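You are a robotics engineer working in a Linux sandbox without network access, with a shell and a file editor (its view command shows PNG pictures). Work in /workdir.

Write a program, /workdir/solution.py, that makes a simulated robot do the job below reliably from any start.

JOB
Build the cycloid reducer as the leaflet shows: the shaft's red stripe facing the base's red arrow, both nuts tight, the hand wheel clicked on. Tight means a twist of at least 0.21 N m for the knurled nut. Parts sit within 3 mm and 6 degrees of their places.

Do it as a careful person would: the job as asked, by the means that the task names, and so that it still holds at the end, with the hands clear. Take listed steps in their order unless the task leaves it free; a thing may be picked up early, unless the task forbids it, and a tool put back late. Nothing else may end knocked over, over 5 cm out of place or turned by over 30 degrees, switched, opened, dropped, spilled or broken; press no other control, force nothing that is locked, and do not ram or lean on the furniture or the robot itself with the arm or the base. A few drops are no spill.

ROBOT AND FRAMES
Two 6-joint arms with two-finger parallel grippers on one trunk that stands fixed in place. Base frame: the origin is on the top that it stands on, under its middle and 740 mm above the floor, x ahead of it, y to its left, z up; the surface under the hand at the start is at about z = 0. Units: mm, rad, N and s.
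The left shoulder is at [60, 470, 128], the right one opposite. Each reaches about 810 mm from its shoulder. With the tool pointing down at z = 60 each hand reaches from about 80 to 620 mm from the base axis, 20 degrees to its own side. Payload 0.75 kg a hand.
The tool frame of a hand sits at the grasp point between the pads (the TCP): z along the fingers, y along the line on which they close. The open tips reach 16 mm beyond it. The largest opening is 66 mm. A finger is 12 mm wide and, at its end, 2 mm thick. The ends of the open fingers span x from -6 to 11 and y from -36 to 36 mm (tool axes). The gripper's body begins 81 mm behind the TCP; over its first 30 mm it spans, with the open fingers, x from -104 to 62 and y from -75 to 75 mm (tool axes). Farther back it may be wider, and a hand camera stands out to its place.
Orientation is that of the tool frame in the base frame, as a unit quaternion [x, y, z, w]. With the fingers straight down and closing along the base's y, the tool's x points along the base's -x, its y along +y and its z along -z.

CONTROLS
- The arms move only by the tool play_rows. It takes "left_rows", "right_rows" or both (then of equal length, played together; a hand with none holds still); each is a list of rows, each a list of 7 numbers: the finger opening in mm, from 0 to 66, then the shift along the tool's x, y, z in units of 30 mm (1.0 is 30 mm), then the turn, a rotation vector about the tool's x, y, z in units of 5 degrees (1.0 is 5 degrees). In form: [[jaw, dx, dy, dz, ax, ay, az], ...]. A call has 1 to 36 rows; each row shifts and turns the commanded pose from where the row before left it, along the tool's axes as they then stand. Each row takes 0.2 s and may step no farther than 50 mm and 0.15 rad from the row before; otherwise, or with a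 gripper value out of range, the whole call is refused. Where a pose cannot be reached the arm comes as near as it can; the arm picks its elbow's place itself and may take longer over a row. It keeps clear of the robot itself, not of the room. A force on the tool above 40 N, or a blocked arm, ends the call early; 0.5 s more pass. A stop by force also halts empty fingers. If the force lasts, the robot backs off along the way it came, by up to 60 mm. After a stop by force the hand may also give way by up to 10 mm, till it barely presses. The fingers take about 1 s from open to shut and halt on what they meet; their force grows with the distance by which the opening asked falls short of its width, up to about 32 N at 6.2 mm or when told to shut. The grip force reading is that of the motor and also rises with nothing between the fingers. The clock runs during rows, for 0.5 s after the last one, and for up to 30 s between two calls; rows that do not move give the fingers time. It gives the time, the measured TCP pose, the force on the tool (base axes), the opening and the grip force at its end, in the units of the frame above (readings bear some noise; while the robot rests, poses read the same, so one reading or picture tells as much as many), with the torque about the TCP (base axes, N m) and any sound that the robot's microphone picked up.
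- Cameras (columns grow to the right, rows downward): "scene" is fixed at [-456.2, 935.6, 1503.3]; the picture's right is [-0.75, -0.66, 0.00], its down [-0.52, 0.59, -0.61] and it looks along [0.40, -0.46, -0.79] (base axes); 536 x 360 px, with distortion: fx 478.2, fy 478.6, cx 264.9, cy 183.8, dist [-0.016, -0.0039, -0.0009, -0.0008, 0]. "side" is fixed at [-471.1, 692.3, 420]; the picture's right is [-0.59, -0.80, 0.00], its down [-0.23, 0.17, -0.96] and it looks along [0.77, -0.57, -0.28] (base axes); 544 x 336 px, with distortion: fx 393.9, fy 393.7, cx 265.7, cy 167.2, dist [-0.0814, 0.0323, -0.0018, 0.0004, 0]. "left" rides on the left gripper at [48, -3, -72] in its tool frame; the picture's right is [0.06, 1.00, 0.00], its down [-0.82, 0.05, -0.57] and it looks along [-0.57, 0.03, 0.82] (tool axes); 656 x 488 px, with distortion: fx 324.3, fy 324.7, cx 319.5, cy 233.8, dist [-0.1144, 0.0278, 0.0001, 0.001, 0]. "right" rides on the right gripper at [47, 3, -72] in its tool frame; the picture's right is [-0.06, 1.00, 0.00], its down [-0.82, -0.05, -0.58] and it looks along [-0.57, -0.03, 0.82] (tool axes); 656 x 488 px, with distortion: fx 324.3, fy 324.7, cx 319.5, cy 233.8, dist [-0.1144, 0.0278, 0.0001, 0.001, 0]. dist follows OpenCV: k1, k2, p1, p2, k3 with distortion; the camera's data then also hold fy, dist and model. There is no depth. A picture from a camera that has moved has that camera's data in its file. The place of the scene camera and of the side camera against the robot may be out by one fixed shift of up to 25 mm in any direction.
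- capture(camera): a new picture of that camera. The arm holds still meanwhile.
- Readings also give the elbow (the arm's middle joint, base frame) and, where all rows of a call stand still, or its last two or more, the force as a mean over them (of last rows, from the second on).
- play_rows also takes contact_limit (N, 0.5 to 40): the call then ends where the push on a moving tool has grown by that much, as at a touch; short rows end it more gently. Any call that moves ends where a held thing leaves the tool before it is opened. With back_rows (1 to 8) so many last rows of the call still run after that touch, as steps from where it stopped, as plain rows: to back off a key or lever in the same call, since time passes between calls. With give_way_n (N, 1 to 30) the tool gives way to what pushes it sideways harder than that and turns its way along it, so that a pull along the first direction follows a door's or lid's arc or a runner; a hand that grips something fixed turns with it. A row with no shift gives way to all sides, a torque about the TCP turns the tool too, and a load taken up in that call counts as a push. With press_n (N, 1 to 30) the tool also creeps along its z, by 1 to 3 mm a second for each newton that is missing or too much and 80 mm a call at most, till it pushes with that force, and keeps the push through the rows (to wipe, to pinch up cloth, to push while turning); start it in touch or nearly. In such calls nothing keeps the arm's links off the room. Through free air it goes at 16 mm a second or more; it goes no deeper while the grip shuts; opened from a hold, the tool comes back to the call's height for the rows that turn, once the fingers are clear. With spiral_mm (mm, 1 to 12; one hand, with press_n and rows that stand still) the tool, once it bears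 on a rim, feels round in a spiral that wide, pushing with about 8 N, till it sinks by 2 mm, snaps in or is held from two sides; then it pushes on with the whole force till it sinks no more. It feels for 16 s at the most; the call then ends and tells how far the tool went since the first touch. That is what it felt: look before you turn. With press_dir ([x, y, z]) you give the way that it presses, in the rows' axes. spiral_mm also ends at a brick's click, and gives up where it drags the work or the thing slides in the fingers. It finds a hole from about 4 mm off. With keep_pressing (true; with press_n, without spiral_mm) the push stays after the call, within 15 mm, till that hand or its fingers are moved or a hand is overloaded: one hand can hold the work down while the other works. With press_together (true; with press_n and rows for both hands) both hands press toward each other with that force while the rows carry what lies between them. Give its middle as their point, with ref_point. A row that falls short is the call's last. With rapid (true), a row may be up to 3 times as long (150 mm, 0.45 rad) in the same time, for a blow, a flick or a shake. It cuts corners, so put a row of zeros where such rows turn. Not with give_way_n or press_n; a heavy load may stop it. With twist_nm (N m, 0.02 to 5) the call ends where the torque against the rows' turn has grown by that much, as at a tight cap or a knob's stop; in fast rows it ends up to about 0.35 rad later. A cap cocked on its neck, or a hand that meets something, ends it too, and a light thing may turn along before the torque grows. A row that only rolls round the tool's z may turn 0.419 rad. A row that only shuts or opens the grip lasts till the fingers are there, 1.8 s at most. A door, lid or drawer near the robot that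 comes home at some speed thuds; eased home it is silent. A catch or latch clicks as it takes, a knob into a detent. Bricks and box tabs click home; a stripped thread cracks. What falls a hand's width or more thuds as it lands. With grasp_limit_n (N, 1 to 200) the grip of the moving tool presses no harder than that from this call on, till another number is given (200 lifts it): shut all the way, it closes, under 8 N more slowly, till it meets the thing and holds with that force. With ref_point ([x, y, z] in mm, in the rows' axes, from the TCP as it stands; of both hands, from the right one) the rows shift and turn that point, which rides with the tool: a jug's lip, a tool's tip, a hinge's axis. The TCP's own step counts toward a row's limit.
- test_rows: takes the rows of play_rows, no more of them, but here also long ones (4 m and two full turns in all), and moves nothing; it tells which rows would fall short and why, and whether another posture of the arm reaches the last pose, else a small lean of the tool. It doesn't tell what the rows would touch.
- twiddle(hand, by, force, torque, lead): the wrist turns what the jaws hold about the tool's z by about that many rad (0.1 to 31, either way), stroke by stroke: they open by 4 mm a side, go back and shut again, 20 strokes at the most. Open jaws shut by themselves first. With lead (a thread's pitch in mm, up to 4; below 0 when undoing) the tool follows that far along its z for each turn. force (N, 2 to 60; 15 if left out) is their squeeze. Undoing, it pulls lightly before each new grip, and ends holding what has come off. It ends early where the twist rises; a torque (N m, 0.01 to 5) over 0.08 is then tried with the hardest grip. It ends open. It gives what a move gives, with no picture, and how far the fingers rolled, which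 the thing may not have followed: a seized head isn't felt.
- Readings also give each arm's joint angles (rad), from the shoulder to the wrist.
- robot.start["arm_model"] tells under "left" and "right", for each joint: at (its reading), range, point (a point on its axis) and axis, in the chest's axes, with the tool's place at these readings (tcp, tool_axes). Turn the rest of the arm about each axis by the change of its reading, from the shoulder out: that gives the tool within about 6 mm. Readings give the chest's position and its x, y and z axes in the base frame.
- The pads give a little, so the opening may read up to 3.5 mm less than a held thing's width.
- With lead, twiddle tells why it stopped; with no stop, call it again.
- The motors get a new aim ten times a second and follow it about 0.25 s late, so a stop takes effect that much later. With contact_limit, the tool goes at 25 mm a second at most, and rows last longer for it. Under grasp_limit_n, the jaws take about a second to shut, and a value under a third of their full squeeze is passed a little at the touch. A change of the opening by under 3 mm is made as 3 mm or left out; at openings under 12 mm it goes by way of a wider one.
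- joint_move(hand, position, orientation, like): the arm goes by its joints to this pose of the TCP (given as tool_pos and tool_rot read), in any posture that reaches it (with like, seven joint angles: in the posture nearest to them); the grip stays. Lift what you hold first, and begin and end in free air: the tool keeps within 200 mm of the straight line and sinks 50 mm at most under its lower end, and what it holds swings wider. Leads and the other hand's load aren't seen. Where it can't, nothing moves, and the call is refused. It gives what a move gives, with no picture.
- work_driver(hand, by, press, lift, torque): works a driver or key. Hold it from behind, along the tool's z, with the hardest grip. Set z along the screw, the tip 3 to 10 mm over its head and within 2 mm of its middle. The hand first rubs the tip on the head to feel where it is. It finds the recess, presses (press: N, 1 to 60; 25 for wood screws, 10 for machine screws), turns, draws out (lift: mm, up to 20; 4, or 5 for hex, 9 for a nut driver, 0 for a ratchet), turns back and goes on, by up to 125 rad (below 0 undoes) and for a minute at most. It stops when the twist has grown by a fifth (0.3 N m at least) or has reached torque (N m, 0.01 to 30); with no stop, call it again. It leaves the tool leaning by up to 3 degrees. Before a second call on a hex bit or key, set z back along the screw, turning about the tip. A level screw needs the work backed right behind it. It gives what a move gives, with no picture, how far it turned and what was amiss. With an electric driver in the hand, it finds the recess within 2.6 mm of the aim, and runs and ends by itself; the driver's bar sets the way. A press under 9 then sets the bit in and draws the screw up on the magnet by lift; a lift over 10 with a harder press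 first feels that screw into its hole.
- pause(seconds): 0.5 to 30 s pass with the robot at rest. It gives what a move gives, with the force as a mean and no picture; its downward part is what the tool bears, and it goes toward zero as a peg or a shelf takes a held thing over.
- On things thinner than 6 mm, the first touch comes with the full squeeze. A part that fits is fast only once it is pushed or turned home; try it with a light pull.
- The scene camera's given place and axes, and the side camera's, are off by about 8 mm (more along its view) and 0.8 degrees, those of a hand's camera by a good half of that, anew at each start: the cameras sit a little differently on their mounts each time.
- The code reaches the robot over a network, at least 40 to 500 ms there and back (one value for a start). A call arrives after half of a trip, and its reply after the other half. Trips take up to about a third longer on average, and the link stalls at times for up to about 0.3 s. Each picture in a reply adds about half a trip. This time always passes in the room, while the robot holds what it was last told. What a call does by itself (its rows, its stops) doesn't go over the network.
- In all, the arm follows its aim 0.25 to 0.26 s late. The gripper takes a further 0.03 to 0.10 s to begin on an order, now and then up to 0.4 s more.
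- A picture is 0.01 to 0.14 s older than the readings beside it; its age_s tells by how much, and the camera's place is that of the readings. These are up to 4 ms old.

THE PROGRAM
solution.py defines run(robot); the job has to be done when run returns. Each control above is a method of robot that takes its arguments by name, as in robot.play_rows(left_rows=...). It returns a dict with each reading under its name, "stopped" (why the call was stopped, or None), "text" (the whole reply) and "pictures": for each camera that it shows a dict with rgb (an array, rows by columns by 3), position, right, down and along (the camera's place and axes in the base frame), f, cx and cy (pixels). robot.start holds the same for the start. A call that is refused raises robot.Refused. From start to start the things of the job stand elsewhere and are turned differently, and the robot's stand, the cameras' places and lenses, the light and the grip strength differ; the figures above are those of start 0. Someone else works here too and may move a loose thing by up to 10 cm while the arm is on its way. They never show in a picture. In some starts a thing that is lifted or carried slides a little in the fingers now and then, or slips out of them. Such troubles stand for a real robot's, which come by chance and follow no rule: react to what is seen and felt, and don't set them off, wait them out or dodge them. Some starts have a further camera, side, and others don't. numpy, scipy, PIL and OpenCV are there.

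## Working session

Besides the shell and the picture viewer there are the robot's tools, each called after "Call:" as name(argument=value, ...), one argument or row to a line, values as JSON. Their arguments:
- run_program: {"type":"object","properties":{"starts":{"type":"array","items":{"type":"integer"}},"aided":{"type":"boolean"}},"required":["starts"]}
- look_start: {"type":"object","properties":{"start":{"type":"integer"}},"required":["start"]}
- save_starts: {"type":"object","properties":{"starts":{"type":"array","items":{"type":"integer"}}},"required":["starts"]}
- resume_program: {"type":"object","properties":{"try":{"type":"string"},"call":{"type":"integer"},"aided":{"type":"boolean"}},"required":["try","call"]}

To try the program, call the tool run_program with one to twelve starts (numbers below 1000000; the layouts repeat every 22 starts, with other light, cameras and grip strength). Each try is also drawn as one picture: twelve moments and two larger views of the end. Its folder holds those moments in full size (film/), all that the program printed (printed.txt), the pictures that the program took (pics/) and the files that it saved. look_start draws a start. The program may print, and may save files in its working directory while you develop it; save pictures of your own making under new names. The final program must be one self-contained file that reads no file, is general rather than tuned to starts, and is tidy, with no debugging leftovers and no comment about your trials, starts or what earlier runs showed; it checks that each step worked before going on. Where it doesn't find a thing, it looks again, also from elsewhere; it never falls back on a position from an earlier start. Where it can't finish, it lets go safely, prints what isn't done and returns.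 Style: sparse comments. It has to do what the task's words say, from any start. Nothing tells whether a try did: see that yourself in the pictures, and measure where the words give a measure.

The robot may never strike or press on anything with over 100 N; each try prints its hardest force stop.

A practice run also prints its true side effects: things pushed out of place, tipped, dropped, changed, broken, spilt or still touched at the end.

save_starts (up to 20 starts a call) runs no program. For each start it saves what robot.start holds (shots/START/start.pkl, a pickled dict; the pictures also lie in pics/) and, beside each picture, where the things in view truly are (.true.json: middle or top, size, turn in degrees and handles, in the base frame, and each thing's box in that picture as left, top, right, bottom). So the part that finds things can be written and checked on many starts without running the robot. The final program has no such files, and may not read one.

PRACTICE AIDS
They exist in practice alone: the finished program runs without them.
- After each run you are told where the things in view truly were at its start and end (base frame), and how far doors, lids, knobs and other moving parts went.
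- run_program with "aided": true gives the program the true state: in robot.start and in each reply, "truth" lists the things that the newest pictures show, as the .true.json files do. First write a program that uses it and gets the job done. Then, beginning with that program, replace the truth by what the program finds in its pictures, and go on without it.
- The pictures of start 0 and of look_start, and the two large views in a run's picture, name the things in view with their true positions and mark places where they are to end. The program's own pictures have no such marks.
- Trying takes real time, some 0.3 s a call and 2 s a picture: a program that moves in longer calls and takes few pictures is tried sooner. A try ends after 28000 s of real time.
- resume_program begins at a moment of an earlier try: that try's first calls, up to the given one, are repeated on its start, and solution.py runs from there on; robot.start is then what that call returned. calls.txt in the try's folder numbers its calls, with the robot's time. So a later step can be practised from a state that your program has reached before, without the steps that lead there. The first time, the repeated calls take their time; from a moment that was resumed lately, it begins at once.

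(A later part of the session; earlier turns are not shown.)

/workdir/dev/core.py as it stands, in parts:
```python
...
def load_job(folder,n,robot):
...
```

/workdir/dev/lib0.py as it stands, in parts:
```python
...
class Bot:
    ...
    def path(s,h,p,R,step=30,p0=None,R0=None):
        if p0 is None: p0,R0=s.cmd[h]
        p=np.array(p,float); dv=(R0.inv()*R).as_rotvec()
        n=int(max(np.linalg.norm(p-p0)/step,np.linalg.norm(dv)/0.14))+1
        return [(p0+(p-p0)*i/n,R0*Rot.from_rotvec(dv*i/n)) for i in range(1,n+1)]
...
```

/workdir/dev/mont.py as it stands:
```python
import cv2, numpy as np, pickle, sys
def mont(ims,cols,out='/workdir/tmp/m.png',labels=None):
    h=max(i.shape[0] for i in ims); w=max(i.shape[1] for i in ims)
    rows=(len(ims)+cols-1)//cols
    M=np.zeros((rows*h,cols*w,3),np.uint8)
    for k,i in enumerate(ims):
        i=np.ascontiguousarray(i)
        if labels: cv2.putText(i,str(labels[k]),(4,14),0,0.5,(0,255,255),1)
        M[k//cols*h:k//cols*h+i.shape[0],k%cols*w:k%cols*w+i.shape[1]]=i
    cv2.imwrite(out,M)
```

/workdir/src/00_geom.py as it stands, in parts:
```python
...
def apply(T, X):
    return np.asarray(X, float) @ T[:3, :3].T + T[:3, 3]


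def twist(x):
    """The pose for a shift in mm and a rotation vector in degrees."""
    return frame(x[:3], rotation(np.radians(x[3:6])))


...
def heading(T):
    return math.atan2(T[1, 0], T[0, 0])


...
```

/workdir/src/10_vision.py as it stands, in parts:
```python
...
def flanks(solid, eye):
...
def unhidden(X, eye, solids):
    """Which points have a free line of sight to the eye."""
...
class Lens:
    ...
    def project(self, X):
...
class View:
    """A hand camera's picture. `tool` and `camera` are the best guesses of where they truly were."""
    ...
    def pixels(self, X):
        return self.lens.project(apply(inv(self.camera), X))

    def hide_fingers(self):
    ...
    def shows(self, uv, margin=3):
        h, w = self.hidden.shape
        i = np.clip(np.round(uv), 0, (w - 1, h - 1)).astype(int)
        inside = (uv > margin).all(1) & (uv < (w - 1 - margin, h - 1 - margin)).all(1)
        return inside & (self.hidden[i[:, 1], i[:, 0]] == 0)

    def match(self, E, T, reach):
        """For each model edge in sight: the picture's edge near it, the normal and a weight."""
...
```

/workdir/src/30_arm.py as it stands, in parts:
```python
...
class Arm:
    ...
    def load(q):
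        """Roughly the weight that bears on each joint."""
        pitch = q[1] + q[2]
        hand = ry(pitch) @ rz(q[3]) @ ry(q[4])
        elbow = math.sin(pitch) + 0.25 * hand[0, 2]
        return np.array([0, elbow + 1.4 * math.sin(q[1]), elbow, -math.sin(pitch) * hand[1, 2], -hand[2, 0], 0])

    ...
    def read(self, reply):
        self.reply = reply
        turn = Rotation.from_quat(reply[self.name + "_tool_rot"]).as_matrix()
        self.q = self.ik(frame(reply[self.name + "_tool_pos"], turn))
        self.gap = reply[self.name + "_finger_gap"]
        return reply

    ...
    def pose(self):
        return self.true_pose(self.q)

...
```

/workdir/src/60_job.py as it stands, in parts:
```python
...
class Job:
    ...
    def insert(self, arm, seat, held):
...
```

```bash
cd /workdir; cat src/50_plan.py src/60_job.py
```

```text
# ---------------------------------------------------------------- planning
# An obstacle is a column on the table: x, y, radius, top.

PAD = 12.0
TILTS = np.radians([0, 10, -10, 20, -20, 30, -30])
YAWS = np.radians(np.arange(0, 360, 15))
RELAY = 25.0
NEVER = 1000.0


def hand_points(gap):
    """Points on the gripper's hull, in the tool frame."""
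    points = []
    for z in (16, 11, 4, -5, -18, -33, -49, -65, -81):
        back = 16 - z
        for x in np.linspace(-4 - 0.31 * back, 10 + 0.19 * back, 3 + back // 25):
            for y in np.linspace(min(0.1 * back, 5), 2.5 + 0.43 * back, 2 + back // 30):
                points += [(x, gap / 2 + y, z), (x, -gap / 2 - y, z)]
    points += itertools.product((-32, -11, 11, 32), range(-75, 76, 15), (-81,))
    points += itertools.product((-104, -86, -68, -50), (-30, -10, 10, 30), (-81, -125))
    points += itertools.product((36, 49, 62), (-16, 0, 16), (-58, -86))
    points += itertools.product((-35, 0, 35), (-40, 40), (-120, -160, -200))
    return np.array(points, float)


def columns(solids, T):
    low, high = apply(T, solids[:, [0, 1, 3]]), apply(T, solids[:, [0, 1, 4]])
    if lean(T) < 20:
        return np.c_[high[:, :2], solids[:, 2], high[:, 2] + 1]
    ends = np.vstack([low, (low + high) / 2, high])
    radii = np.tile(solids[:, 2], 3)
    return np.c_[ends[:, :2], radii, ends[:, 2] + radii * math.sin(math.radians(lean(T)))]


def clearance(X, obstacles):
    near = obstacles[norm(obstacles[:, :2] - X[:, :2].mean(0), axis=1) < obstacles[:, 2] + 200]
    beside = np.hypot(X[:, :1] - near[:, 0], X[:, 1:2] - near[:, 1]) - near[:, 2]
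    above = X[:, 2:] - near[:, 3]
    return np.where((beside > 0) & (above > 0), np.hypot(beside, above), np.maximum(beside, above)).min(initial=60)


def grasp_pose(kind, foot, yaw, tilt):
    """The tool's pose round an upright part."""
    R = downward(yaw, tilt)
    at = foot + (0, 0, kind.grip + 16 - PAD + 6 * abs(math.sin(tilt)))
    return frame(at - R @ (0 if kind is NUT else 3, 0, PAD), R)


def pose_cost(arm, T, hull, obstacles, rise):
    """How awkward a tool pose is that must be reached from `rise` above."""
    if min(arm.slack(T), arm.slack(shifted(T, z=rise))) < 0:
        return NEVER
    q = arm.joints(T)
    room = clearance(apply(T, hull), obstacles)
    if room < 0.5:
        return NEVER
    stretch = max(0, 0.75 - arm.joints(shifted(T, z=rise))[2])
    return max(0, 9 - room) ** 2 / 4 + 15 * stretch + 0.3 * abs(q[5]) + 4 * max(0, abs(q[5]) - 2.6) + abs(q[3])


class Part:
    def __init__(self, kind, pose, merit=1.0):
        self.kind, self.pose, self.merit = kind, pose, merit
        self.failed = []

    @property
    def at(self):
        return self.pose[:2, 3]

    def columns(self):
        return columns(self.kind.shape.solids, self.pose)


class Seat:
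    """Where a part belongs, in the base's frame. Its foot passes `top` first and meets its guide at `entry`."""

    def __init__(self, kind, at, z, entry, top=None, turn=0.0):
        self.kind, self.pose = kind, frame((*at, z), rz(turn))
        self.entry, self.top = entry, top or entry


def seats():
    """The leaflet's steps in their order."""
    cam = (0, -THROW)
    return [[Seat(BEARING, (0, 0), 12, 18)],
            [Seat(SHAFT, (0, 0), 13, 30)],
            [Seat(ROLLER, at, 30.5, 48) for at in PINS],
            [Seat(BUSH, cam, 32.5, 54, 101)],
            [Seat(DISC, cam, 32.5, 56.5, 101, -math.pi / 2)],
            [Seat(TUBE, at, 12, 88) for at in STUDS],
            [Seat(BAR, (0, 0), 60, 88, 101)],
            [Seat(GUIDE, (0, 0), 60, 101)],
            [Seat(NUT, at, 70, 88) for at in STUDS],
            [Seat(WHEEL, (0, 0), 88, 101)]]


class Move:
    """One way to carry a part: the arm, and the tool's yaw and tilt where it takes the part."""

    def __init__(self, cost=NEVER, arm=None, yaw=0.0, tilt=0.0):
        self.cost, self.arm, self.yaw, self.tilt = cost, arm, yaw, tilt


class Planner:
    """Weighs grasps against the obstacles as they stand now."""

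    def __init__(self, job):
        self.job, self.known = job, {}

    def cost(self, arm, kind, foot, yaw, tilt, rise, without=None, opening=14):
        key = (arm, kind, *foot, round(wrap(yaw), 2), tilt, rise, without)
            if (kind, opening) not in self.known:
                self.known[kind, opening] = hand_points(kind.width + opening)
            if without not in self.known:
                self.known[without] = self.job.obstacles(without)
            self.known[key] = pose_cost(arm, grasp_pose(kind, foot, yaw, tilt), self.known[kind, opening],
                                        self.known[without], rise)

    def picks(self, arm, part, tilt):
        yaws = heading(part.pose) + np.array([0, math.pi]) if part.kind is BAR else YAWS
        for yaw in yaws:
            cost = self.cost(arm, part.kind, part.pose[:3, 3], yaw, tilt, part.kind.height - part.kind.grip + 8, part)
            cost += sum(30 for a, y, t in part.failed if a is arm and abs(wrap(yaw - y)) < 0.3 and abs(t - tilt) < 0.1)
            if cost < NEVER:
                yield cost + 20 * abs(tilt), yaw

    def put(self, arm, part, goal, rise, yaw, tilt, symmetry):
        """The least cost of setting down a part that was taken at this yaw."""
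        yaws = YAWS
        if symmetry:
            yaws = yaw - heading(part.pose) + heading(goal) + 2 * math.pi / symmetry * np.arange(symmetry)
        return min(self.cost(arm, part.kind, goal[:3, 3], y, tilt, rise, part, 6) for y in yaws)

    def direct(self, part, goal, rise, tilts, symmetry, arms=None):
        best = Move()
        for tilt, arm in itertools.product(tilts, arms or self.job.arms):
            if best.cost < 20 * abs(tilt):
                break
            for cost, yaw in sorted(self.picks(arm, part, tilt)):
                if cost > best.cost:
                    break
                cost += self.put(arm, part, goal, rise, yaw, tilt, symmetry)
                if cost < best.cost:
                    best = Move(cost, arm, yaw, tilt)
                if not symmetry:
                    break
        return best

    def to_seat(self, part, seat):
        goal, rise = self.job.base @ seat.pose, seat.top + 8 - seat.pose[2, 3]
        tilts = {NUT: TILTS[:1], BAR: TILTS[:3], WHEEL: TILTS[:3], SHAFT: TILTS}.get(part.kind, TILTS[:5])
        best = self.direct(part, goal, rise, tilts, part.kind.symmetry)
        if part.kind is SHAFT and best.cost > 8:
            unturned = self.direct(part, goal, rise, tilts, 0)
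            best = unturned if unturned.cost + 5 < best.cost else best
        return best

    def relay(self, part, seat):
        """A move to a free place on the table from which the part can go straight to its seat."""
        obstacles = self.job.obstacles(part)
        places = np.array(list(itertools.product(range(100, 461, 20), range(-400, 401, 20))), float)
        room = (norm(places[:, None] - obstacles[:, :2], axis=2) - obstacles[:, 2]).min(1) - part.kind.radius
        far = np.max([norm(places - arm.shoulder[:2], axis=1) for arm in self.job.arms], axis=0)
        merit = np.minimum(room, 45) - 0.25 * np.maximum(far - 520, 0) - 0.02 * norm(places - part.at, axis=1)
        best = (NEVER, None, None)
        for place in places[np.argsort(-merit)][room[np.argsort(-merit)] > 15][:40:2]:
            goal = frame((*place, 0), part.pose[:3, :3])
            move = self.direct(part, goal, 20, TILTS, 0)
            if move.cost < best[0]:
                home, part.pose = part.pose, goal
                total = move.cost + self.to_seat(part, seat).cost
                part.pose = home
                best = min(best, (total, move, goal), key=lambda b: b[0])
            if best[0] < 12:
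                break
        return best


# ---------------------------------------------------------------- the job

# Where the left hand looks over the table from: x, y, yaw and tilt. The right hand's are mirrored.
SURVEY = [(270, 130, -90, -25), (170, 260, -100, -20), (370, 280, -80, -25), (300, 500, -90, -25), (300, 430, 60, -25)]
POLE = np.array([(0, 0, 46, 50), (0, 0, 36, 95), (-12, 0, 24, 140), (-35, 0, 24, 400), (-70, 0, 24, 600)], float)


class Job:
    def __init__(self, robot):
        self.robot = robot
        self.arms = [Arm(robot, "left"), Arm(robot, "right")]
        self.base, self.shape, self.sightings = None, bare_base(), []
        self.loose, self.built = [], []
        self.fixed = np.vstack([POLE, *([(*arm.shoulder[:2], 102, 12), (*arm.shoulder[:2], 62, 400)] for arm in self.arms)])
        self.leaflet = np.zeros((0, 4))

    def obstacles(self, without=None):
        rows = [self.fixed, self.leaflet, *(part.columns() for part in self.loose if part is not without)]
        if self.base is not None:
            plate = np.array([(x, y, 14, 0, 11) for x in range(-88, 89, 16) for y in range(-66, 55, 15)], float)
            rows.append(columns(np.vstack([self.shape.solids, plate, [(0, 0, 21, 0, 17)]]), self.base))
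        return np.vstack(rows)

    # ------------------------------------------------------------ getting about

    def route(self, arm, goal, load=None):
        """Up, across and down to the goal, no higher than the obstacles call for."""
        hull, obstacles, start = hand_points(arm.jaw), self.obstacles(), arm.pose
        hull = hull if load is None else np.vstack([hull, load])
        for height in range(65, 300, 15):
            A, B = (shifted(T, z=max(0, height - apply(T, hull)[:, 2].min())) for T in (start, goal))
            across = arm.arc(A, B)
            ends = min(18, *(clearance(apply(T, hull), obstacles) - 2 for T in (A, B)))
            if min(clearance(apply(T, hull), obstacles) for T in across) > max(ends, 8 if height < 130 else 3):
                break
        up = [arm.eased(T) for T in between(start, A, 20)] if A[2, 3] > start[2, 3] + 1 else []
        down = [arm.eased(T) for T in between(B, goal, 20)] if B[2, 3] > goal[2, 3] + 1 else []
        return up + up[-1:] + across + down

    def travel(self, arm, goal, jaw=None, load=None):
        other = self.arms[1 - self.arms.index(arm)]
        if other.pose[1, 3] * other.side < 480 or other.pose[2, 3] < 200:
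            self.go(other, self.rest_pose(other), OPEN)
        self.go(arm, goal, jaw, load)

    def go(self, arm, goal, jaw=None, load=None):
        if arm.lost:
            arm.resync()
        if not arm.follow(self.route(arm, goal, load), jaw):
            raise Trouble(f"the {arm.name} arm was stopped on its way: {arm.reply['stopped'] or 'out of reach'}")

    @staticmethod
    def rest_pose(arm):
        return frame((*(arm.shoulder[:2] + polar(250, 0.3 * arm.side)), 240), downward(0.3 * arm.side))

    def look(self, arm):
        view = arm.look()
        if arm.gap > 60 and len(arm.mount_fits) < 7:
            arm.check_mount(view)
        return view.hide_fingers()

    # ------------------------------------------------------------ finding the kit

    def survey(self):
        views = []
        for arm in self.arms:
            for x, y, yaw, tilt in SURVEY:
                self.travel(arm, frame((x, y * arm.side, 280), downward(math.radians(yaw * arm.side), math.radians(tilt))), OPEN)
                views.append(self.look(arm))
                fit = find_base(views[-1], self.shape)
                if fit:
                    self.sightings.append(Sighting(views[-1], fit))
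            if self.sightings:
                self.base = calibrate(self.arms, self.sightings)
                for roll, back in ((0, 70), (1.2, 40)):
                    views.append(self.view_base(arm, roll * arm.side, back))
        self.leaflet = find_leaflet(views)[:, [0, 1, 2, 4]]
        self.take_stock([spot for view in views for spot in spot_parts(view, KINDS)])
        for part in self.loose:
            if part.kind is BAR:
                self.fixed = np.vstack([self.fixed, part.columns() - (0, 0, 0, 11)])

    def view_base(self, arm, roll, back):
        toward = self.base[:2, 3] - arm.shoulder[:2]
        yaw = math.atan2(toward[1], toward[0]) + roll
        self.travel(arm, arm.eased(frame((*(self.base[:2, 3] - polar(back, yaw)), 170), downward(yaw))), OPEN)
        view = self.look(arm)
        fit = view.search(self.shape, self.base, (8, 8, 8, 2, 2, 2), nearby(5), 0.7)
        if fit.score > 0.6:
            self.sightings.append(Sighting(view, view.fit(self.shape, fit.pose, (9, 9, 9, 3, 3, 3), (3, 2, 2))))
            self.base = calibrate(self.arms, self.sightings)
        return view

    def take_stock(self, spots):
        for spot in sorted(spots, key=lambda s: -s.merit):
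            at = spot.pose[:2, 3]
            taken = self.obstacles()
            if (norm(taken[:, :2] - at, axis=1) < taken[:, 2] + 5).any() or not (-130 < at[0] < 640 and abs(at[1]) < 720):
                continue
            if sum(part.kind is spot.kind for part in self.loose) < spot.kind.count:
                self.loose.append(Part(spot.kind, spot.pose, spot.merit))

    # ------------------------------------------------------------ taking and placing

    def pick(self, part, move):
        """Takes a part; returns its pose in the tool's frame."""
        arm, kind = move.arm, part.kind
        over = kind.height - kind.grip
        self.travel(arm, arm.eased(shifted(grasp_pose(kind, part.pose[:3, 3], move.yaw, move.tilt), z=over + 30)), OPEN)
        view = self.look(arm)
        spots = spot_parts(view, [kind], part.at, 25)
        if not spots:
            raise Trouble(f"the {kind.name} is not where it was")
        fit = view.fit(kind.shape, max(spots, key=lambda s: s.merit).pose, (3, 3, 1.5, 0, 0, 5 if kind.symmetry else 0), (3, 2, 2))
        note("pick", kind.name, arm.name, np.degrees([move.yaw, move.tilt]), "off", fit.pose[:3, 3] - part.pose[:3, 3], "score", fit.score)
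        yaw = move.yaw + (wrap(heading(fit.pose) - heading(part.pose), math.pi) if kind is BAR else 0)
        part.pose = fit.pose
        goal = grasp_pose(kind, part.pose[:3, 3], yaw, move.tilt)
        above = shifted(goal, z=over + 6)
        arm.follow(between(arm.pose, above, 12), min(OPEN, kind.width + 14))
        arm.settle(above, within=1.2, height=3)
        arm.follow(between(arm.pose, goal, 8))
        arm.settle(goal, within=0.6, height=0.8)
        arm.grip(0)
        held = inv(arm.pose) @ part.pose
        note("  miss", untwist(inv(goal) @ arm.pose), "gap", arm.gap, "force", arm.reply[arm.name + "_grip_force"])
        held[1, 3] = 0
        if not kind.width - 5 < arm.gap < kind.width + 2:
            raise Trouble(f"the {kind.name} was missed")
        self.loose.remove(part)
        return held

    def holding_pose(self, arm, kind, held, goal, rise, symmetry):
        """The best of the equal turns of a goal for the held part."""
        turns = 2 * math.pi / symmetry * np.arange(symmetry) if symmetry else YAWS
        hull, obstacles = hand_points(kind.width + 6), self.obstacles()
        costs = [pose_cost(arm, goal @ frame(R=rz(a)) @ inv(held), hull, obstacles, rise) for a in turns]
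        return turns[np.argmin(costs)], min(costs)

    def sight(self, arm, kind, held):
        """From one picture: the base's pose and the held part's."""
        view = self.look(arm)
        spread = (2, 2, 2, 2, 2, 4 if kind.symmetry else 0)
        fit = view.search(kind.shape, view.tool @ held, spread, nearby(2), 0.7, (8, 5, 3, 2, 2))
        view.hide(kind.shape.solids, fit.pose)
        base = view.search(self.shape, self.base, (3, 3, 3, 1, 1, 1), nearby(4), 0.6, (8, 5, 3, 2, 2))
        note("  held", fit.x, round(fit.score, 2), fit.count, "base", base.x, round(base.score, 2), base.count)
        return base.pose, inv(view.tool) @ fit.pose

    def insert(self, arm, seat, held):
        kind = seat.kind
        lift = seat.top + 8 - seat.pose[2, 3]
        turn, cost = self.holding_pose(arm, kind, held, self.base @ seat.pose, lift, kind.symmetry)
        if cost >= NEVER:
            turn, cost = self.holding_pose(arm, kind, held, self.base @ seat.pose, lift, 0)
        seated = seat.pose @ frame(R=rz(turn))
        base = self.base

        def tool(z, centred=False):
            T = shifted(seated, z=z - seated[2, 3])
            if centred:
                T[:2, 3] = 0
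            return base @ T @ inv(held)

        def foot():
            return (inv(base) @ arm.pose @ held)[:3, 3] - (*seated[:2, 3], 0)

        load = apply(held, np.vstack([ring(r, z0, (x, y), 12)[:, :3] for x, y, r, z0, z1 in kind.shape.solids]))
        self.travel(arm, arm.eased(tool(seat.top + 12, seat.top > seat.entry)), load=load)
        base, held = self.sight(arm, kind, held)
        if seat.top > seat.entry:
            arm.settle(tool(seat.top + 5, True), held[:3, 3], 0.8, 2)
            arm.follow(between(arm.pose, tool(seat.entry + 10, True), 8))
            base, held = self.sight(arm, kind, held)
        arm.follow(between(arm.pose, tool(seat.entry + 3), 4))
        arm.settle(tool(seat.entry + 3), held[:3, 3], 0.3, 1.5, 8)
        note("  at entry", foot(), "cost", round(cost, 1))
        if kind in (NUT, WHEEL):
            return base, held, tool
        for z in (max(seat.entry - 6, seated[2, 3]), seated[2, 3] - 3):
            done = arm.follow(between(arm.pose, tool(z), 3))
            note("  aimed", z, "reached", foot(), arm.reply[arm.name + "_force"], done, arm.gap)
        self.sight(arm, kind, held)
        arm.follow([tool(foot()[2])])
        arm.grip(kind.width + 7)
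        arm.follow(between(arm.pose, arm.eased(shifted(arm.pose, z=kind.height - kind.grip + 10)), 8))
        self.built.append(seat)
        self.shape = self.shape.plus(kind.shape, seated)

    def set_down(self, arm, part, held, goal):
        kind = part.kind
        turn, _ = self.holding_pose(arm, kind, held, goal, 20, 0)
        T = goal @ frame(R=rz(turn)) @ inv(held)
        load = apply(held, np.vstack([ring(r, z0, (x, y), 12)[:, :3] for x, y, r, z0, z1 in kind.shape.solids]))
        self.travel(arm, shifted(T, z=12), load=load)
        arm.follow(between(arm.pose, shifted(T, z=-2.5), 3))
        note("  set down", (arm.pose @ held)[:3, 3] - goal[:3, 3])
        part.pose = arm.pose @ held
        part.pose = frame((*part.at, 0), rz(heading(part.pose)))
        arm.follow([arm.pose])
        arm.grip(kind.width + 12)
        arm.follow(between(arm.pose, arm.eased(shifted(arm.pose, z=kind.height - kind.grip + 10)), 8))
        self.loose.append(part)

    def step(self, free):
        """Brings one part to one of the free seats, or at least nearer to it."""
        planner = Planner(self)
        parts = [part for part in self.loose if part.kind is free[0].kind]
        if not parts:
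            raise Trouble(f"no {free[0].kind.name} was found")
        moves = [[planner.to_seat(part, seat) for seat in free] for part in parts]
        costs = np.array([[min(move.cost, RELAY) for move in row] for row in moves])
        i, j = min(zip(*linear_sum_assignment(costs)), key=lambda pair: costs[pair])
        part, seat, move = parts[i], free[j], moves[i][j]
        if move.cost > RELAY:
            cost, detour, goal = planner.relay(part, seat)
            note("relay", cost, move.cost, goal)
            if cost + 10 < move.cost:
                return self.set_down(detour.arm, part, self.pick(part, detour), goal)
        if move.cost >= NEVER:
            raise Trouble(f"no way to bring the {part.kind.name} to its place")
        return self.insert(move.arm, seat, self.pick(part, move))
```

```bash
cd /workdir; cat dev/core.py; cat runs/010_start19/notes.txt; ls runs/010_start19 runs/010_start19/pics
```

```text
import glob,pickle,sys,time
for _f in sorted(glob.glob('/workdir/src/*.py')): exec(compile(open(_f).read(),_f,'exec'))
np.set_printoptions(precision=2,suppress=True,linewidth=200)
sys.path.insert(0,'/workdir/dev')
from mont import mont
class Rec:
    """records calls"""
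    def __init__(s,robot): s.robot=robot; s.start=robot.start; s.Refused=robot.Refused; s.log=[]; s.tag=''
    def __getattr__(s,name):
        def call(**kw):
            r=getattr(s.robot,name)(**kw)
            s.log.append(dict(name=name,kw=kw,r=r,tag=s.tag)); return r
        return call
    def save(s,**extra): pickle.dump(dict(start=s.start,log=s.log,**extra),open('log.pkl','wb'))
class Still:
    """offline stand-in"""
    def __init__(s,start): s.start=start
    def capture(s,camera): return s.start
def draw(view,shape,T,k=2,box=None,im=None,col=(0,255,0)):
    if im is None: im=cv2.resize((255*(view.rgb[:,:,::-1]/255.)**0.7).astype(np.uint8),None,fx=k,fy=k,interpolation=cv2.INTER_CUBIC)
    E=shape.edges((inv(T)@view.camera)[:3,3]); uv=view.pixels(apply(T,E[:,:3])); ok=view.shows(uv)
    for p in uv[ok]: cv2.circle(im,tuple(np.round(((p+.5)*k-.5)*8).astype(int)),7,col,-1,cv2.LINE_AA,3)
    if box is not None:
        h,w=view.hidden.shape; c=np.clip(uv[ok].mean(0) if ok.any() else uv.mean(0),box/2,[w-box/2,h-box/2]); x0,y0=((c-box/2)*k).astype(int)
        im=im[y0:y0+int(box*k),x0:x0+int(box*k)]
    return im
def replay(path):
    """arms and views of a recorded run"""
    d=pickle.load(open(path+'/log.pkl','rb')); A={h:Arm(Still(d['start']),h) for h in('left','right')}; V=[]
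    for l in d['log']:
        if l['name']=='capture':
            h=l['kw']['camera']; v=View(A[h],l['r']['pictures'][h]); v.tag=l['tag']; V.append(v)
        elif 'left_tool_pos' in l['r']:
            for a in A.values(): a.read(l['r'])
    return d,A,V
REC=[None]
def note(*a):
    r=REC[0]; t=' '.join(str(round(x,2)) if isinstance(x,float) else str(x) for x in a)
    if r is None: print(t); return
    r.tag=t; open('notes.txt','a').write(f'[{len(r.log)+r.base}] {t}\n')
class _P(pickle.Pickler):
    def persistent_id(s,o):
        if isinstance(o,Rec): return 'robot'
        if isinstance(o,Kind): return 'k:'+o.name
        if isinstance(o,Lens): return 'l:'+o.hand
def dump_job(job,name=None):
    for a in job.arms:
        a.lens.hand=a.name
        if not hasattr(job,'_l'): pickle.dump(a.lens.__dict__,open(f'lens_{a.name}.pkl','wb'))
    job._l=1; r=job.robot; n=len(r.log)+r.base
    _P(open(f'job{n}.pkl','wb')).dump(job); note('== state',n)
def load_job(folder,n,robot):
    class U(pickle.Unpickler):
        def persistent_load(s,i):
            if i=='robot': return robot
            if i[0]=='k': return [k for k in KINDS if k.name==i[2:]][0]
            l=Lens.__new__(Lens); l.__dict__=pickle.load(open(f'{folder}/lens_{i[2:]}.pkl','rb')); return l
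    job=U(open(f'{folder}/job{n}.pkl','rb')).load(); del job._l
    if robot is not None: robot.base=n
    return job
Rec.base=0
[32] roller [ 175.68 -193.06] 1.0
[32] bush [ 55.26 121.37] 0.95
[32] tube [378.17  92.52] 0.87
[32] tube [ 94.85 -15.04] 0.81
[32] guide [ 54.12 211.16] 0.78
[32] roller [ 226.83 -245.43] 0.78
[32] roller [ 223.94 -150.97] 0.77
[32] nut [ 269.24 -382.1 ] 0.76
[32] roller [  88.03 -195.45] 0.75
[32] roller [ 218.62 -420.94] 0.74
[32] nut [ 253.79 -294.85] 0.71
[32] roller [ 462.94 -155.54] 0.7
[32] bearing [382.85 -15.54] 0.7
[32] roller [ 166.6  -371.97] 0.67
[32] disc [290.8  360.84] 0.65
[32] roller [ 414.94 -303.06] 0.63
[32] bar [ 343.26 -259.97] 0.61
[32] shaft [393.5  268.49] 0.59
[32] stand [347.84 162.84] 0.56
[32] wheel [164.05 363.68] 0.52
[32] == state 32
[34] pick bearing right [285.   0.] off [ 1.18  0.87 -0.1 ] score 0.85
[42]   miss [-0.12 -0.19  0.24  0.02 -0.03 -0.2 ] gap 29.2 force 19.5
[44]   held [-0.23  0.52 -0.6  -0.53  0.27  0.  ] 0.8 116 base [-0.54 -0.61  0.58 -0.43 -0.04  0.11] 0.79 189
[48]   at entry [-0.21  0.06 20.96] cost 9.8
[49]   aimed 12 reached [-0.36  0.22 12.95] [7.2, 16.8, 3.9] True 29.2
[50]   aimed 9.0 reached [-1.34  0.56 11.45] [-0.1, 1.0, -0.4] True 29.2
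[51]   held [-0.1   0.79  1.57  1.02  0.15  0.  ] 0.83 115 base [-0.6  -0.72  0.58 -0.32 -0.11  0.14] 0.82 166
[54] == state 54
[57] pick shaft left [330.   0.] off [-0.21  0.47  0.28] score 0.46
[60]   miss [-0.43  0.05 -0.15 -0.07  0.13  0.13] gap 11.2 force 19.9
[62]   held [-1.29 -3.24  0.22 -1.57  0.27  0.35] 0.54 89 base [ 0.03  0.61  0.14  0.07 -0.12  0.07] 0.85 257
[63]   at entry [ 0.27 -0.09 32.17] cost 0.2
[64]   aimed 24 reached [ 0.24  0.67 26.96] [-4.9, 12.3, -4.4] True 11.2
[65]   aimed 10.0 reached [ 3.07  1.83 17.51] [-0.2, 0.8, 1.9] True 11.2
[66]   held [-0.88  2.8   1.88  1.26  1.8  -0.14] 0.37 86 base [ 0.41  0.43  0.22  0.07 -0.23  0.08] 0.78 280
[69] == state 69
[72] pick roller right [60.  0.] off [-0.5   1.44 -1.26] score 0.73
[76]   miss [ 0.23  0.82 -0.27  0.01  0.16 -0.28] gap 13.0 force 20.5
[78]   held [ 0.43  1.15 -0.42  0.62 -0.28  0.  ] 0.82 38 base [-0.5   0.06  0.03  0.1   0.03 -0.11] 0.59 189
[82]   at entry [ 0.1  -0.12 51.13] cost 2.6
[83]   aimed 42 reached [-0.91 -0.1  41.71] [-5.2, -8.5, -6.7] True 13.0
[84]   aimed 27.5 reached [-1.32  0.45 29.69] [-0.1, -0.5, -1.0] True 13.0
[85]   held [-0.01 -0.4   0.91 -0.08  0.11  0.  ] 0.68 38 base [-0.8  -0.04  0.07 -0.08 -0.06  0.12] 0.53 173
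[88] == state 88
[90] pick roller right [30.  0.] off [-0.27  0.94 -1.95] score 0.75
[93]   miss [-0.45 -0.63  0.3  -0.16  0.07 -0.04] gap 13.0 force 20.0
[95]   held [ 0.72  0.35 -0.15 -0.31 -0.13  0.  ] 0.76 38 base [-0.8  -0.37  0.08 -0.26 -0.02  0.12] 0.6 226
[101]   at entry [-0.06  0.06 51.04] cost 3.3
[102]   aimed 42 reached [-0.08 -0.11 41.52] [6.7, 14.6, 2.4] True 13.0
[103]   aimed 27.5 reached [-0.76  0.   29.9 ] [3.1, 10.0, 3.9] True 13.0
[104]   held [ 0.01 -0.03  0.36 -0.27 -0.16  0.  ] 0.82 38 base [-0.9  -0.4  -0.04  0.2  -0.03  0.  ] 0.57 164
[107] == state 107
[109] pick roller right [45.  0.] off [-0.44 -0.4  -1.13] score 0.75
[115]   miss [-0.31 -0.41 -0.46  0.05  0.01 -0.1 ] gap 13.0 force 19.8
[117]   held [ 0.6   0.68 -0.74  0.05 -0.09  0.  ] 0.95 38 base [-0.1  -0.41  0.49 -0.56 -0.14  0.17] 0.53 204
[126]   at entry [ 0.2   0.46 50.35] cost 2.4
[127]   aimed 42 reached [-0.42 -0.39 42.73] [2.9, 5.1, -0.2] True 13.0
[128]   aimed 27.5 reached [-0.73  0.04 30.52] [2.0, 5.1, 2.8] True 13.0
[129]   held [ 0.06  0.   -0.1  -0.07 -0.04  0.  ] 0.87 38 base [-0.59 -0.69  0.46 -0.48 -0.14  0.11] 0.58 129
[132] == state 132
runs/010_start19:
calls.txt
film
film.png
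job107.pkl
job132.pkl
job32.pkl
job54.pkl
job69.pkl
job88.pkl
lens_left.pkl
lens_right.pkl
log.pkl
notes.txt
pics
printed.txt
solution.py

runs/010_start19/pics:
000_left.json
000_left.png
000_right.json
000_right.png
000_scene.json
000_scene.png
000_side.json
000_side.png
007_left.json
007_left.png
009_left.json
009_left.png
012_left.json
012_left.png
014_left.json
014_left.png
017_left.json
017_left.png
020_left.json
020_left.png
022_left.json
022_left.png
027_right.json
027_right.png
029_right.json
029_right.png
032_right.json
032_right.png
034_right.json
034_right.png
037_right.json
037_right.png
040_right.json
040_right.png
042_right.json
042_right.png
045_right.json
045_right.png
057_right.json
057_right.png
065_right.json
065_right.png
072_left.json
072_left.png
078_left.json
078_left.png
083_left.json
083_left.png
090_right.json
090_right.png
097_right.json
097_right.png
105_right.json
105_right.png
111_right.json
111_right.png
117_right.json
117_right.png
127_right.json
127_right.png
133_right.json
133_right.png
142_right.json
142_right.png
155_right.json
155_right.png
```

View /workdir/runs/010_start19/film.png

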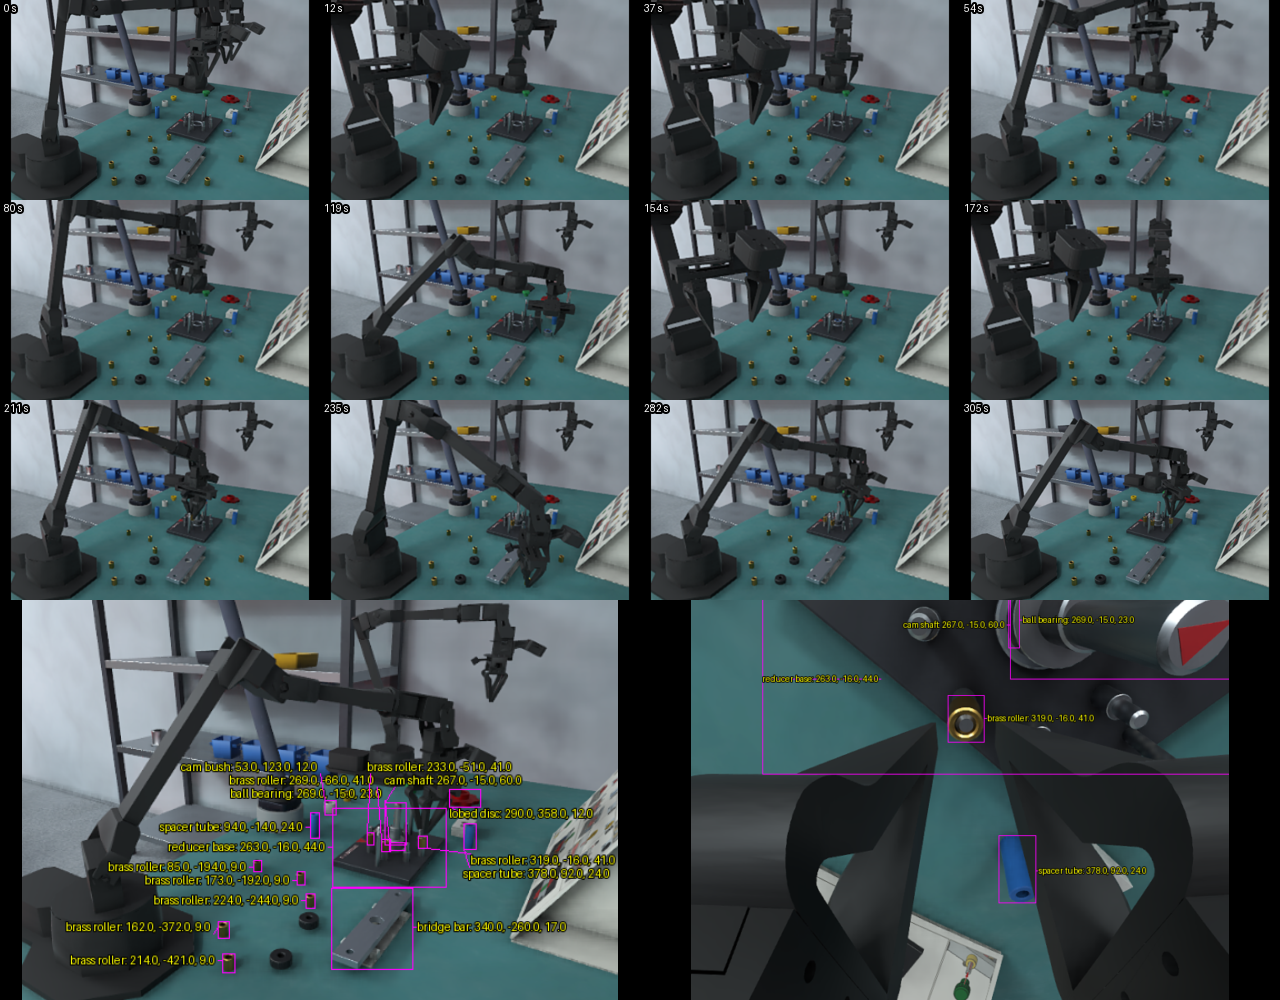

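```bash
cd /workdir; ls pics start0 start0/pics runs/010_start19/film; cat runs/010_start19/calls.txt | head -70; python3 -c "
import json;d=json.load(open('shots/0/pics/000_scene.true.json'));print(json.dumps(d)[:3500])"
```

```text
pics:

runs/010_start19/film:
00_0s.png
01_12s.png
02_37s.png
03_54s.png
04_80s.png
05_119s.png
06_154s.png
07_172s.png
08_211s.png
09_235s.png
10_282s.png
11_305s.png

start0:
pics

start0/pics:
000_left.json
000_left.png
000_right.json
000_right.png
000_scene.json
000_scene.png
000_side.json
000_side.png
1 1.2 s joint_move
2 5.7 s play_rows
3 6.6 s joint_move
4 11.9 s play_rows
5 12.0 s capture
6 15.2 s play_rows
7 15.4 s capture
8 18.9 s play_rows
9 19.1 s capture
10 22.3 s play_rows
11 22.5 s capture
12 30.2 s play_rows
13 30.4 s capture
14 37.4 s play_rows
15 37.6 s capture
16 41.5 s play_rows
17 41.7 s capture
18 48.3 s play_rows
19 54.0 s play_rows
20 54.2 s capture
21 57.4 s play_rows
22 57.6 s capture
23 61.2 s play_rows
24 61.4 s capture
25 64.9 s play_rows
26 65.1 s capture
27 72.8 s play_rows
28 73.0 s capture
29 80.1 s play_rows
30 80.3 s capture
31 84.5 s play_rows
32 84.7 s capture
33 111.9 s play_rows
34 112.1 s capture
35 114.0 s play_rows
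36 115.9 s play_rows
37 117.4 s play_rows
38 118.9 s play_rows
39 120.3 s play_rows
40 121.8 s play_rows
41 123.3 s play_rows
42 124.6 s play_rows
43 131.8 s play_rows
44 132.0 s capture
45 133.8 s play_rows
46 135.3 s play_rows
47 136.8 s play_rows
48 138.3 s play_rows
49 140.2 s play_rows
50 141.9 s play_rows
51 142.1 s capture
52 143.7 s play_rows
53 145.2 s play_rows
54 147.1 s play_rows
55 153.6 s play_rows
56 157.3 s play_rows
57 157.5 s capture
58 159.4 s play_rows
59 161.7 s play_rows
60 163.0 s play_rows
61 168.1 s play_rows
62 168.3 s capture
63 170.0 s play_rows
64 171.9 s play_rows
65 174.4 s play_rows
66 174.6 s capture
67 176.2 s play_rows
68 177.6 s play_rows
69 179.9 s play_rows
70 189.8 s play_rows
{"time_s": 0.0, "things": [{"name": "reducer base", "centre": [245.0, 75.0, 44.0], "size": [200.0, 144.0, 88.0], "yaw": -87.0, "tilt": 0, "foot_top_z": [0.0, 88.0], "box": [252, 168, 307, 220]}, {"name": "ball bearing", "centre": [317.0, 386.0, 9.0], "size": [30.0, 30.0, 18.0], "yaw": 80.0, "tilt": 0, "foot_top_z": [0.0, 18.0], "box": [205, 230, 213, 240]}, {"name": "cam shaft", "centre": [56.0, 114.0, 44.0], "size": [38.0, 38.0, 88.0], "yaw": -124.0, "tilt": 0, "foot_top_z": [0.0, 88.0], "box": [305, 213, 316, 230]}, {"name": "brass roller", "centre": [139.0, -97.0, 9.0], "size": [14.0, 14.0, 18.0], "yaw": 129.0, "tilt": 0, "foot_top_z": [0.0, 18.0]}, {"name": "brass roller", "centre": [316.0, -300.0, 9.0], "size": [14.0, 14.0, 18.0], "yaw": 64.0, "tilt": 0, "foot_top_z": [0.0, 18.0]}, {"name": "brass roller", "centre": [378.0, 63.0, 9.0], "size": [14.0, 14.0, 18.0], "yaw": 167.0, "tilt": 0, "foot_top_z": [0.0, 18.0]}, {"name": "brass roller", "centre": [368.0, 4.0, 9.0], "size": [14.0, 14.0, 18.0], "yaw": 36.0, "tilt": 0, "foot_top_z": [0.0, 18.0]}, {"name":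 "brass roller", "centre": [396.0, -192.0, 9.0], "size": [14.0, 14.0, 18.0], "yaw": -10.0, "tilt": 0, "foot_top_z": [0.0, 18.0]}, {"name": "brass roller", "centre": [300.0, -362.0, 9.0], "size": [14.0, 14.0, 18.0], "yaw": 3.0, "tilt": 0, "foot_top_z": [0.0, 18.0]}, {"name": "brass roller", "centre": [258.0, -61.0, 9.0], "size": [14.0, 14.0, 18.0], "yaw": -60.0, "tilt": 0, "foot_top_z": [0.0, 18.0]}, {"name": "cam bush", "centre": [125.0, 282.0, 12.0], "size": [28.0, 28.0, 24.0], "yaw": -38.0, "tilt": 0, "foot_top_z": [0.0, 24.0], "box": [262, 241, 271, 250]}, {"name": "lobed disc", "centre": [319.0, 482.0, 12.0], "size": [89.0, 88.0, 24.0], "yaw": -30.0, "tilt": 0, "foot_top_z": [0.0, 24.0], "box": [178, 240, 203, 264]}, {"name": "spacer tube", "centre": [82.0, 200.0, 24.0], "size": [18.0, 18.0, 48.0], "yaw": -163.0, "tilt": 0, "foot_top_z": [0.0, 48.0], "box": [287, 230, 293, 241]}, {"name": "spacer tube", "centre": [401.0, 583.0, 24.0], "size": [18.0, 18.0, 48.0], "yaw": 25.0, "tilt": 0, "foot_top_z": [0.0, 48.0], "box": [149, 249, 156, 260]}, {"name": "bridge bar", "centre": [340.0, -160.0, 17.0], "size": [188.0, 36.0, 10.0], "yaw": -90.0, "tilt": 0, "foot_top_z": [12.0, 22.0], "box": [279, 133, 314, 163]}, {"name": "flanged guide", "centre": [144.0, 226.0, 11.0], "size": [28.0, 28.0, 22.0], "yaw": 115.0, "tilt": 0, "foot_top_z": [0.0, 22.0], "box": [269, 229, 277, 236]}]}
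```

```bash
cd /workdir; cat > tmp/j.py <<'E'
import sys; sys.path.insert(0,'/workdir/dev')
from core import *
ims=[cv2.imread(f'runs/010_start19/pics/{n}.png') for n in ['072_left','078_left','083_left','097_right','117_right','142_right']]
ims=[(255*(i/255.)**0.7).astype(np.uint8) for i in ims]
mont(ims,2,'tmp/m.png')
E
python3 tmp/j.py; cat dev/mont.py
```

```text
import cv2, numpy as np, pickle, sys
def mont(ims,cols,out='/workdir/tmp/m.png',labels=None):
    h=max(i.shape[0] for i in ims); w=max(i.shape[1] for i in ims)
    rows=(len(ims)+cols-1)//cols
    M=np.zeros((rows*h,cols*w,3),np.uint8)
    for k,i in enumerate(ims):
        i=np.ascontiguousarray(i)
        if labels: cv2.putText(i,str(labels[k]),(4,14),0,0.5,(0,255,255),1)
        M[k//cols*h:k//cols*h+i.shape[0],k%cols*w:k%cols*w+i.shape[1]]=i
    cv2.imwrite(out,M)
```

View /workdir/tmp/m.png

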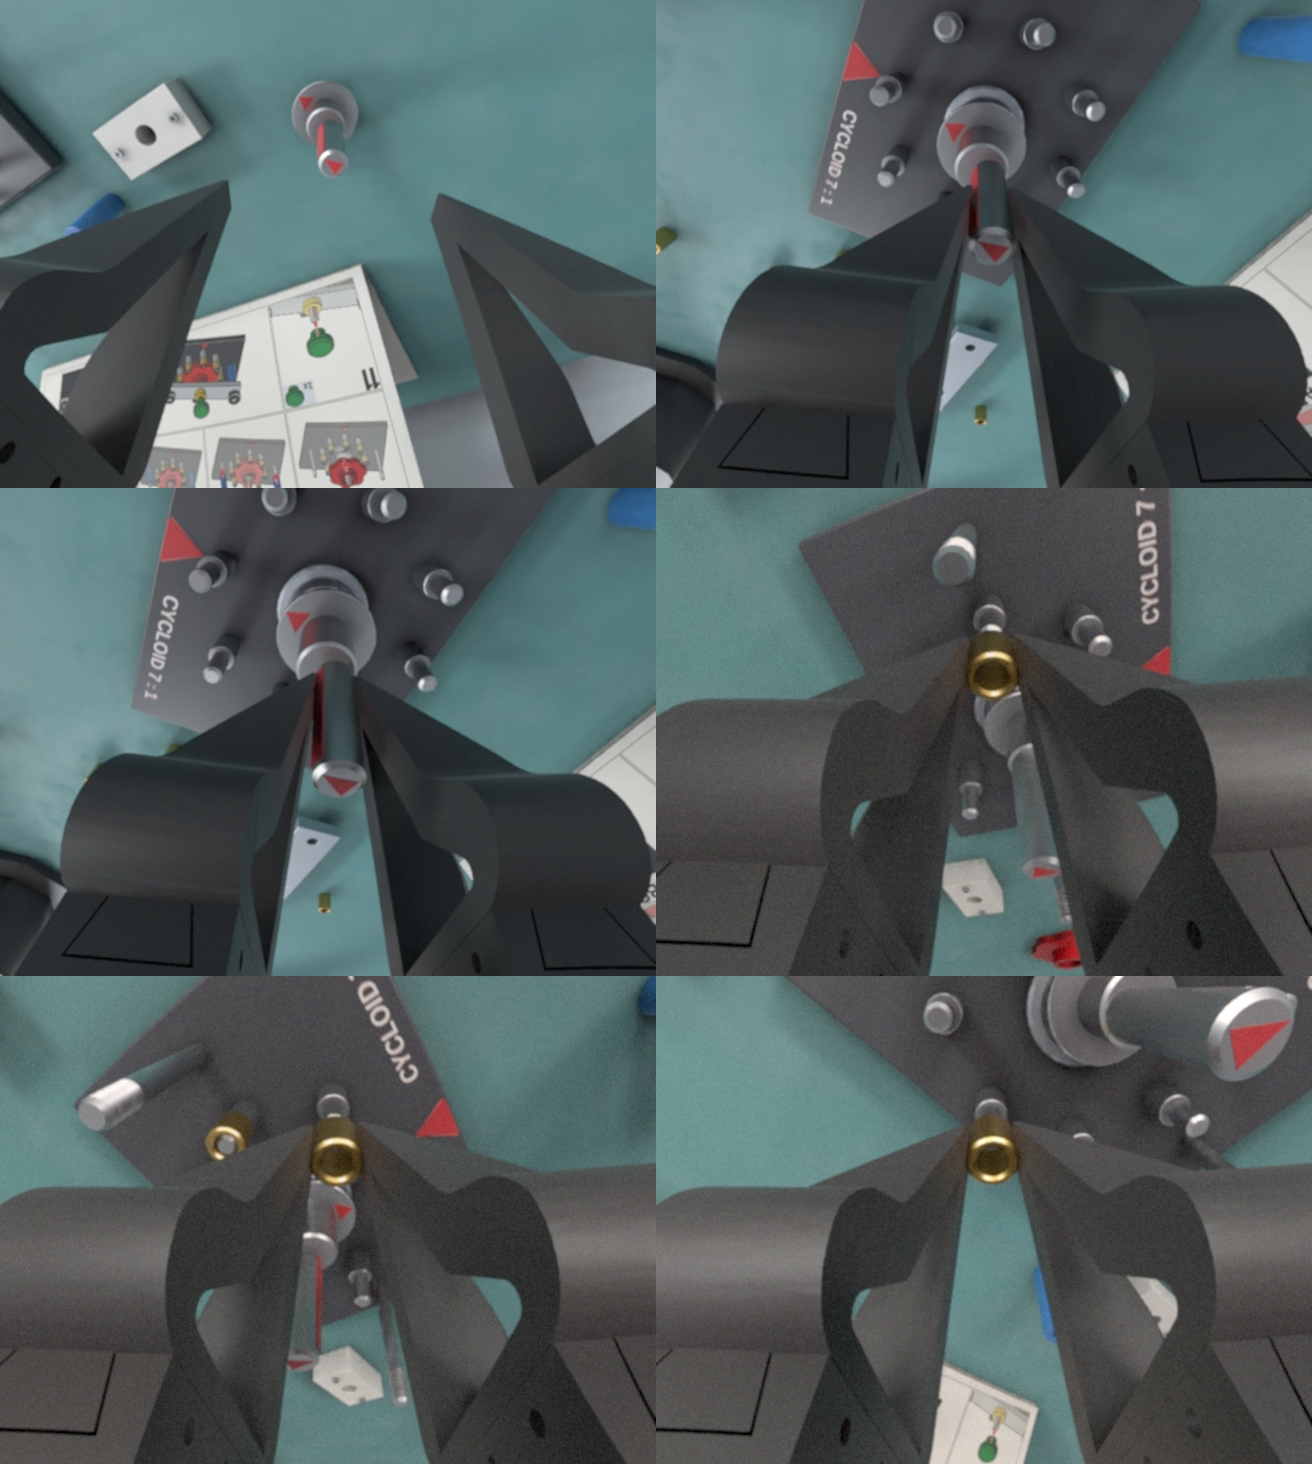

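```bash
cd /workdir; cat >> dev/core.py <<'E'
def rectify(view,T,z,half=25,k=8):
    """picture laid on the plane z of frame T; x right, y up"""
    g=(np.arange(2*half*k)+.5)/k-half
    X=np.dstack([*np.meshgrid(g,-g),np.full((len(g),)*2,z)]).reshape(-1,3)
    uv=view.pixels(apply(T,X)).reshape(len(g),len(g),2).astype(np.float32)
    im=cv2.remap((255*(view.rgb[:,:,::-1]/255.)**0.7).astype(np.uint8),uv,None,cv2.INTER_CUBIC)
    for t in range(-half,half+1,5):
        for s in range(-half,half+1,5): cv2.circle(im,(int((t+half)*k),int((s+half)*k)),2 if t==0 or s==0 else 1,(0,255,255),-1)
    return im
def refine(make,p0,items,spread=(2,2,2,2,2,4),rounds=5,reach=3,sig=1.5):
    """items: (view,pose[,spread]); jointly fits shape numbers and poses"""
    p=np.array(p0,float); poses=[i[1] for i in items]; P0=list(poses); xs=[np.zeros(6) for i in items]
    sp=[np.array(i[2] if len(i)>2 else spread,float)+1e-4 for i in items]
    for r in range(rounds):
        rows=[];rhs=[];n=len(p); sc=[]
        for k,(view,*_) in enumerate(items):
            T=inv(view.camera)@P0[k]@twist(xs[k]); eye=inv(T)[:3,3]
            def alle(pp):
                s=make(pp); return s,np.vstack([s.fixed,*(flanks(so,eye) for so in s.turned)])
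            s,E=alle(p); vis=unhidden(E[:,:3],eye,s.solids)
            X=apply(T,E[:,:3]); vis&=view.shows(view.lens.project(X))&(X[:,2]>20)
            f=view.match(E[vis],T,reach)
            if f is None: continue
            X,uv,out,w=f
            res=lambda XX,TT:((view.lens.project(apply(TT,XX))-uv)*out).sum(1)
            r0=res(X,T); J=np.zeros((len(X),n+6*len(items)))
            for i in range(n):
                E2=alle(p+0.01*np.eye(n)[i])[1]
                if len(E2)==len(E): J[:,i]=(res(E2[vis,:3],T)-r0)/0.01
            for i in range(6): J[:,n+6*k+i]=(res(X,inv(view.camera)@P0[k]@twist(xs[k]+0.01*np.eye(6)[i]))-r0)/0.01
            W=np.sqrt(w/(1+(r0/max(0.7,2*0.7**r))**2)**2); rows.append(J*W[:,None]); rhs.append(-r0*W); sc.append(((w>.3)&(abs(r0)<.8)).mean())
        pr=np.r_[np.full(n,sig),*sp]; cur=np.r_[p-p0,*xs]
        A=np.vstack(rows+[np.diag(1/pr)]); d=np.linalg.lstsq(A,np.concatenate(rhs+[-cur/pr]),rcond=None)[0]
        p+=d[:n]
        for k in range(len(items)): xs[k]=xs[k]+d[n+6*k:n+6*k+6]
    sd=np.sqrt(np.diag(np.linalg.inv(A.T@A)))[:n]
    return p,sd,[P@twist(x) for P,x in zip(P0,xs)],xs,np.array(sc)
def views_of(folder,n):
    """views of a run, with the calibration of job state n"""
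    job=load_job(folder,n,None); d=pickle.load(open(folder+'/log.pkl','rb')); A={a.name:a for a in job.arms}; V={}
    base=d.get('base',0)
    for i,l in enumerate(d['log']):
        if l['name']=='capture':
            h=l['kw']['camera']; v=View(A[h],l['r']['pictures'][h]).hide_fingers(); V[i+1+base]=v
        elif 'left_tool_pos' in l['r']:
            for a in A.values(): a.read(l['r'])
    return job,V,d
E
sed -i "s/dict(start=s.start,log=s.log,\*\*extra)/dict(start=s.start,log=s.log,base=s.base,**extra)/" dev/core.py
cat > tmp/j.py <<'E'
import sys; sys.path.insert(0,'/workdir/dev')
from core import *
job,V,d=views_of('runs/010_start19',54)
sh=[p for p in job.loose if p.kind is SHAFT][0]
print([t for t in d['start']['truth'] if 'shaft' in t['name']], np.degrees(heading(sh.pose)), sh.at)
ims=[]
for n,(x,y) in ((57,(325,125)),(62,(335,180)),(66,(330,210))):
    im=(255*(V[n].rgb[:,:,::-1]/255.)**0.7).astype(np.uint8)
    ims.append(cv2.resize(im[y-110:y+110,x-70:x+70],None,fx=3.4,fy=3.4,interpolation=cv2.INTER_CUBIC))
mont(ims,3)
E
python3 tmp/j.py
```

```text
[{'name': 'cam shaft', 'centre': [390.0, 266.0, 44.0], 'size': [38.0, 38.0, 88.0], 'yaw': -62.0, 'tilt': 0, 'foot_top_z': [0.0, 88.0]}] -51.21167275842944 [393.5  268.49]
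```

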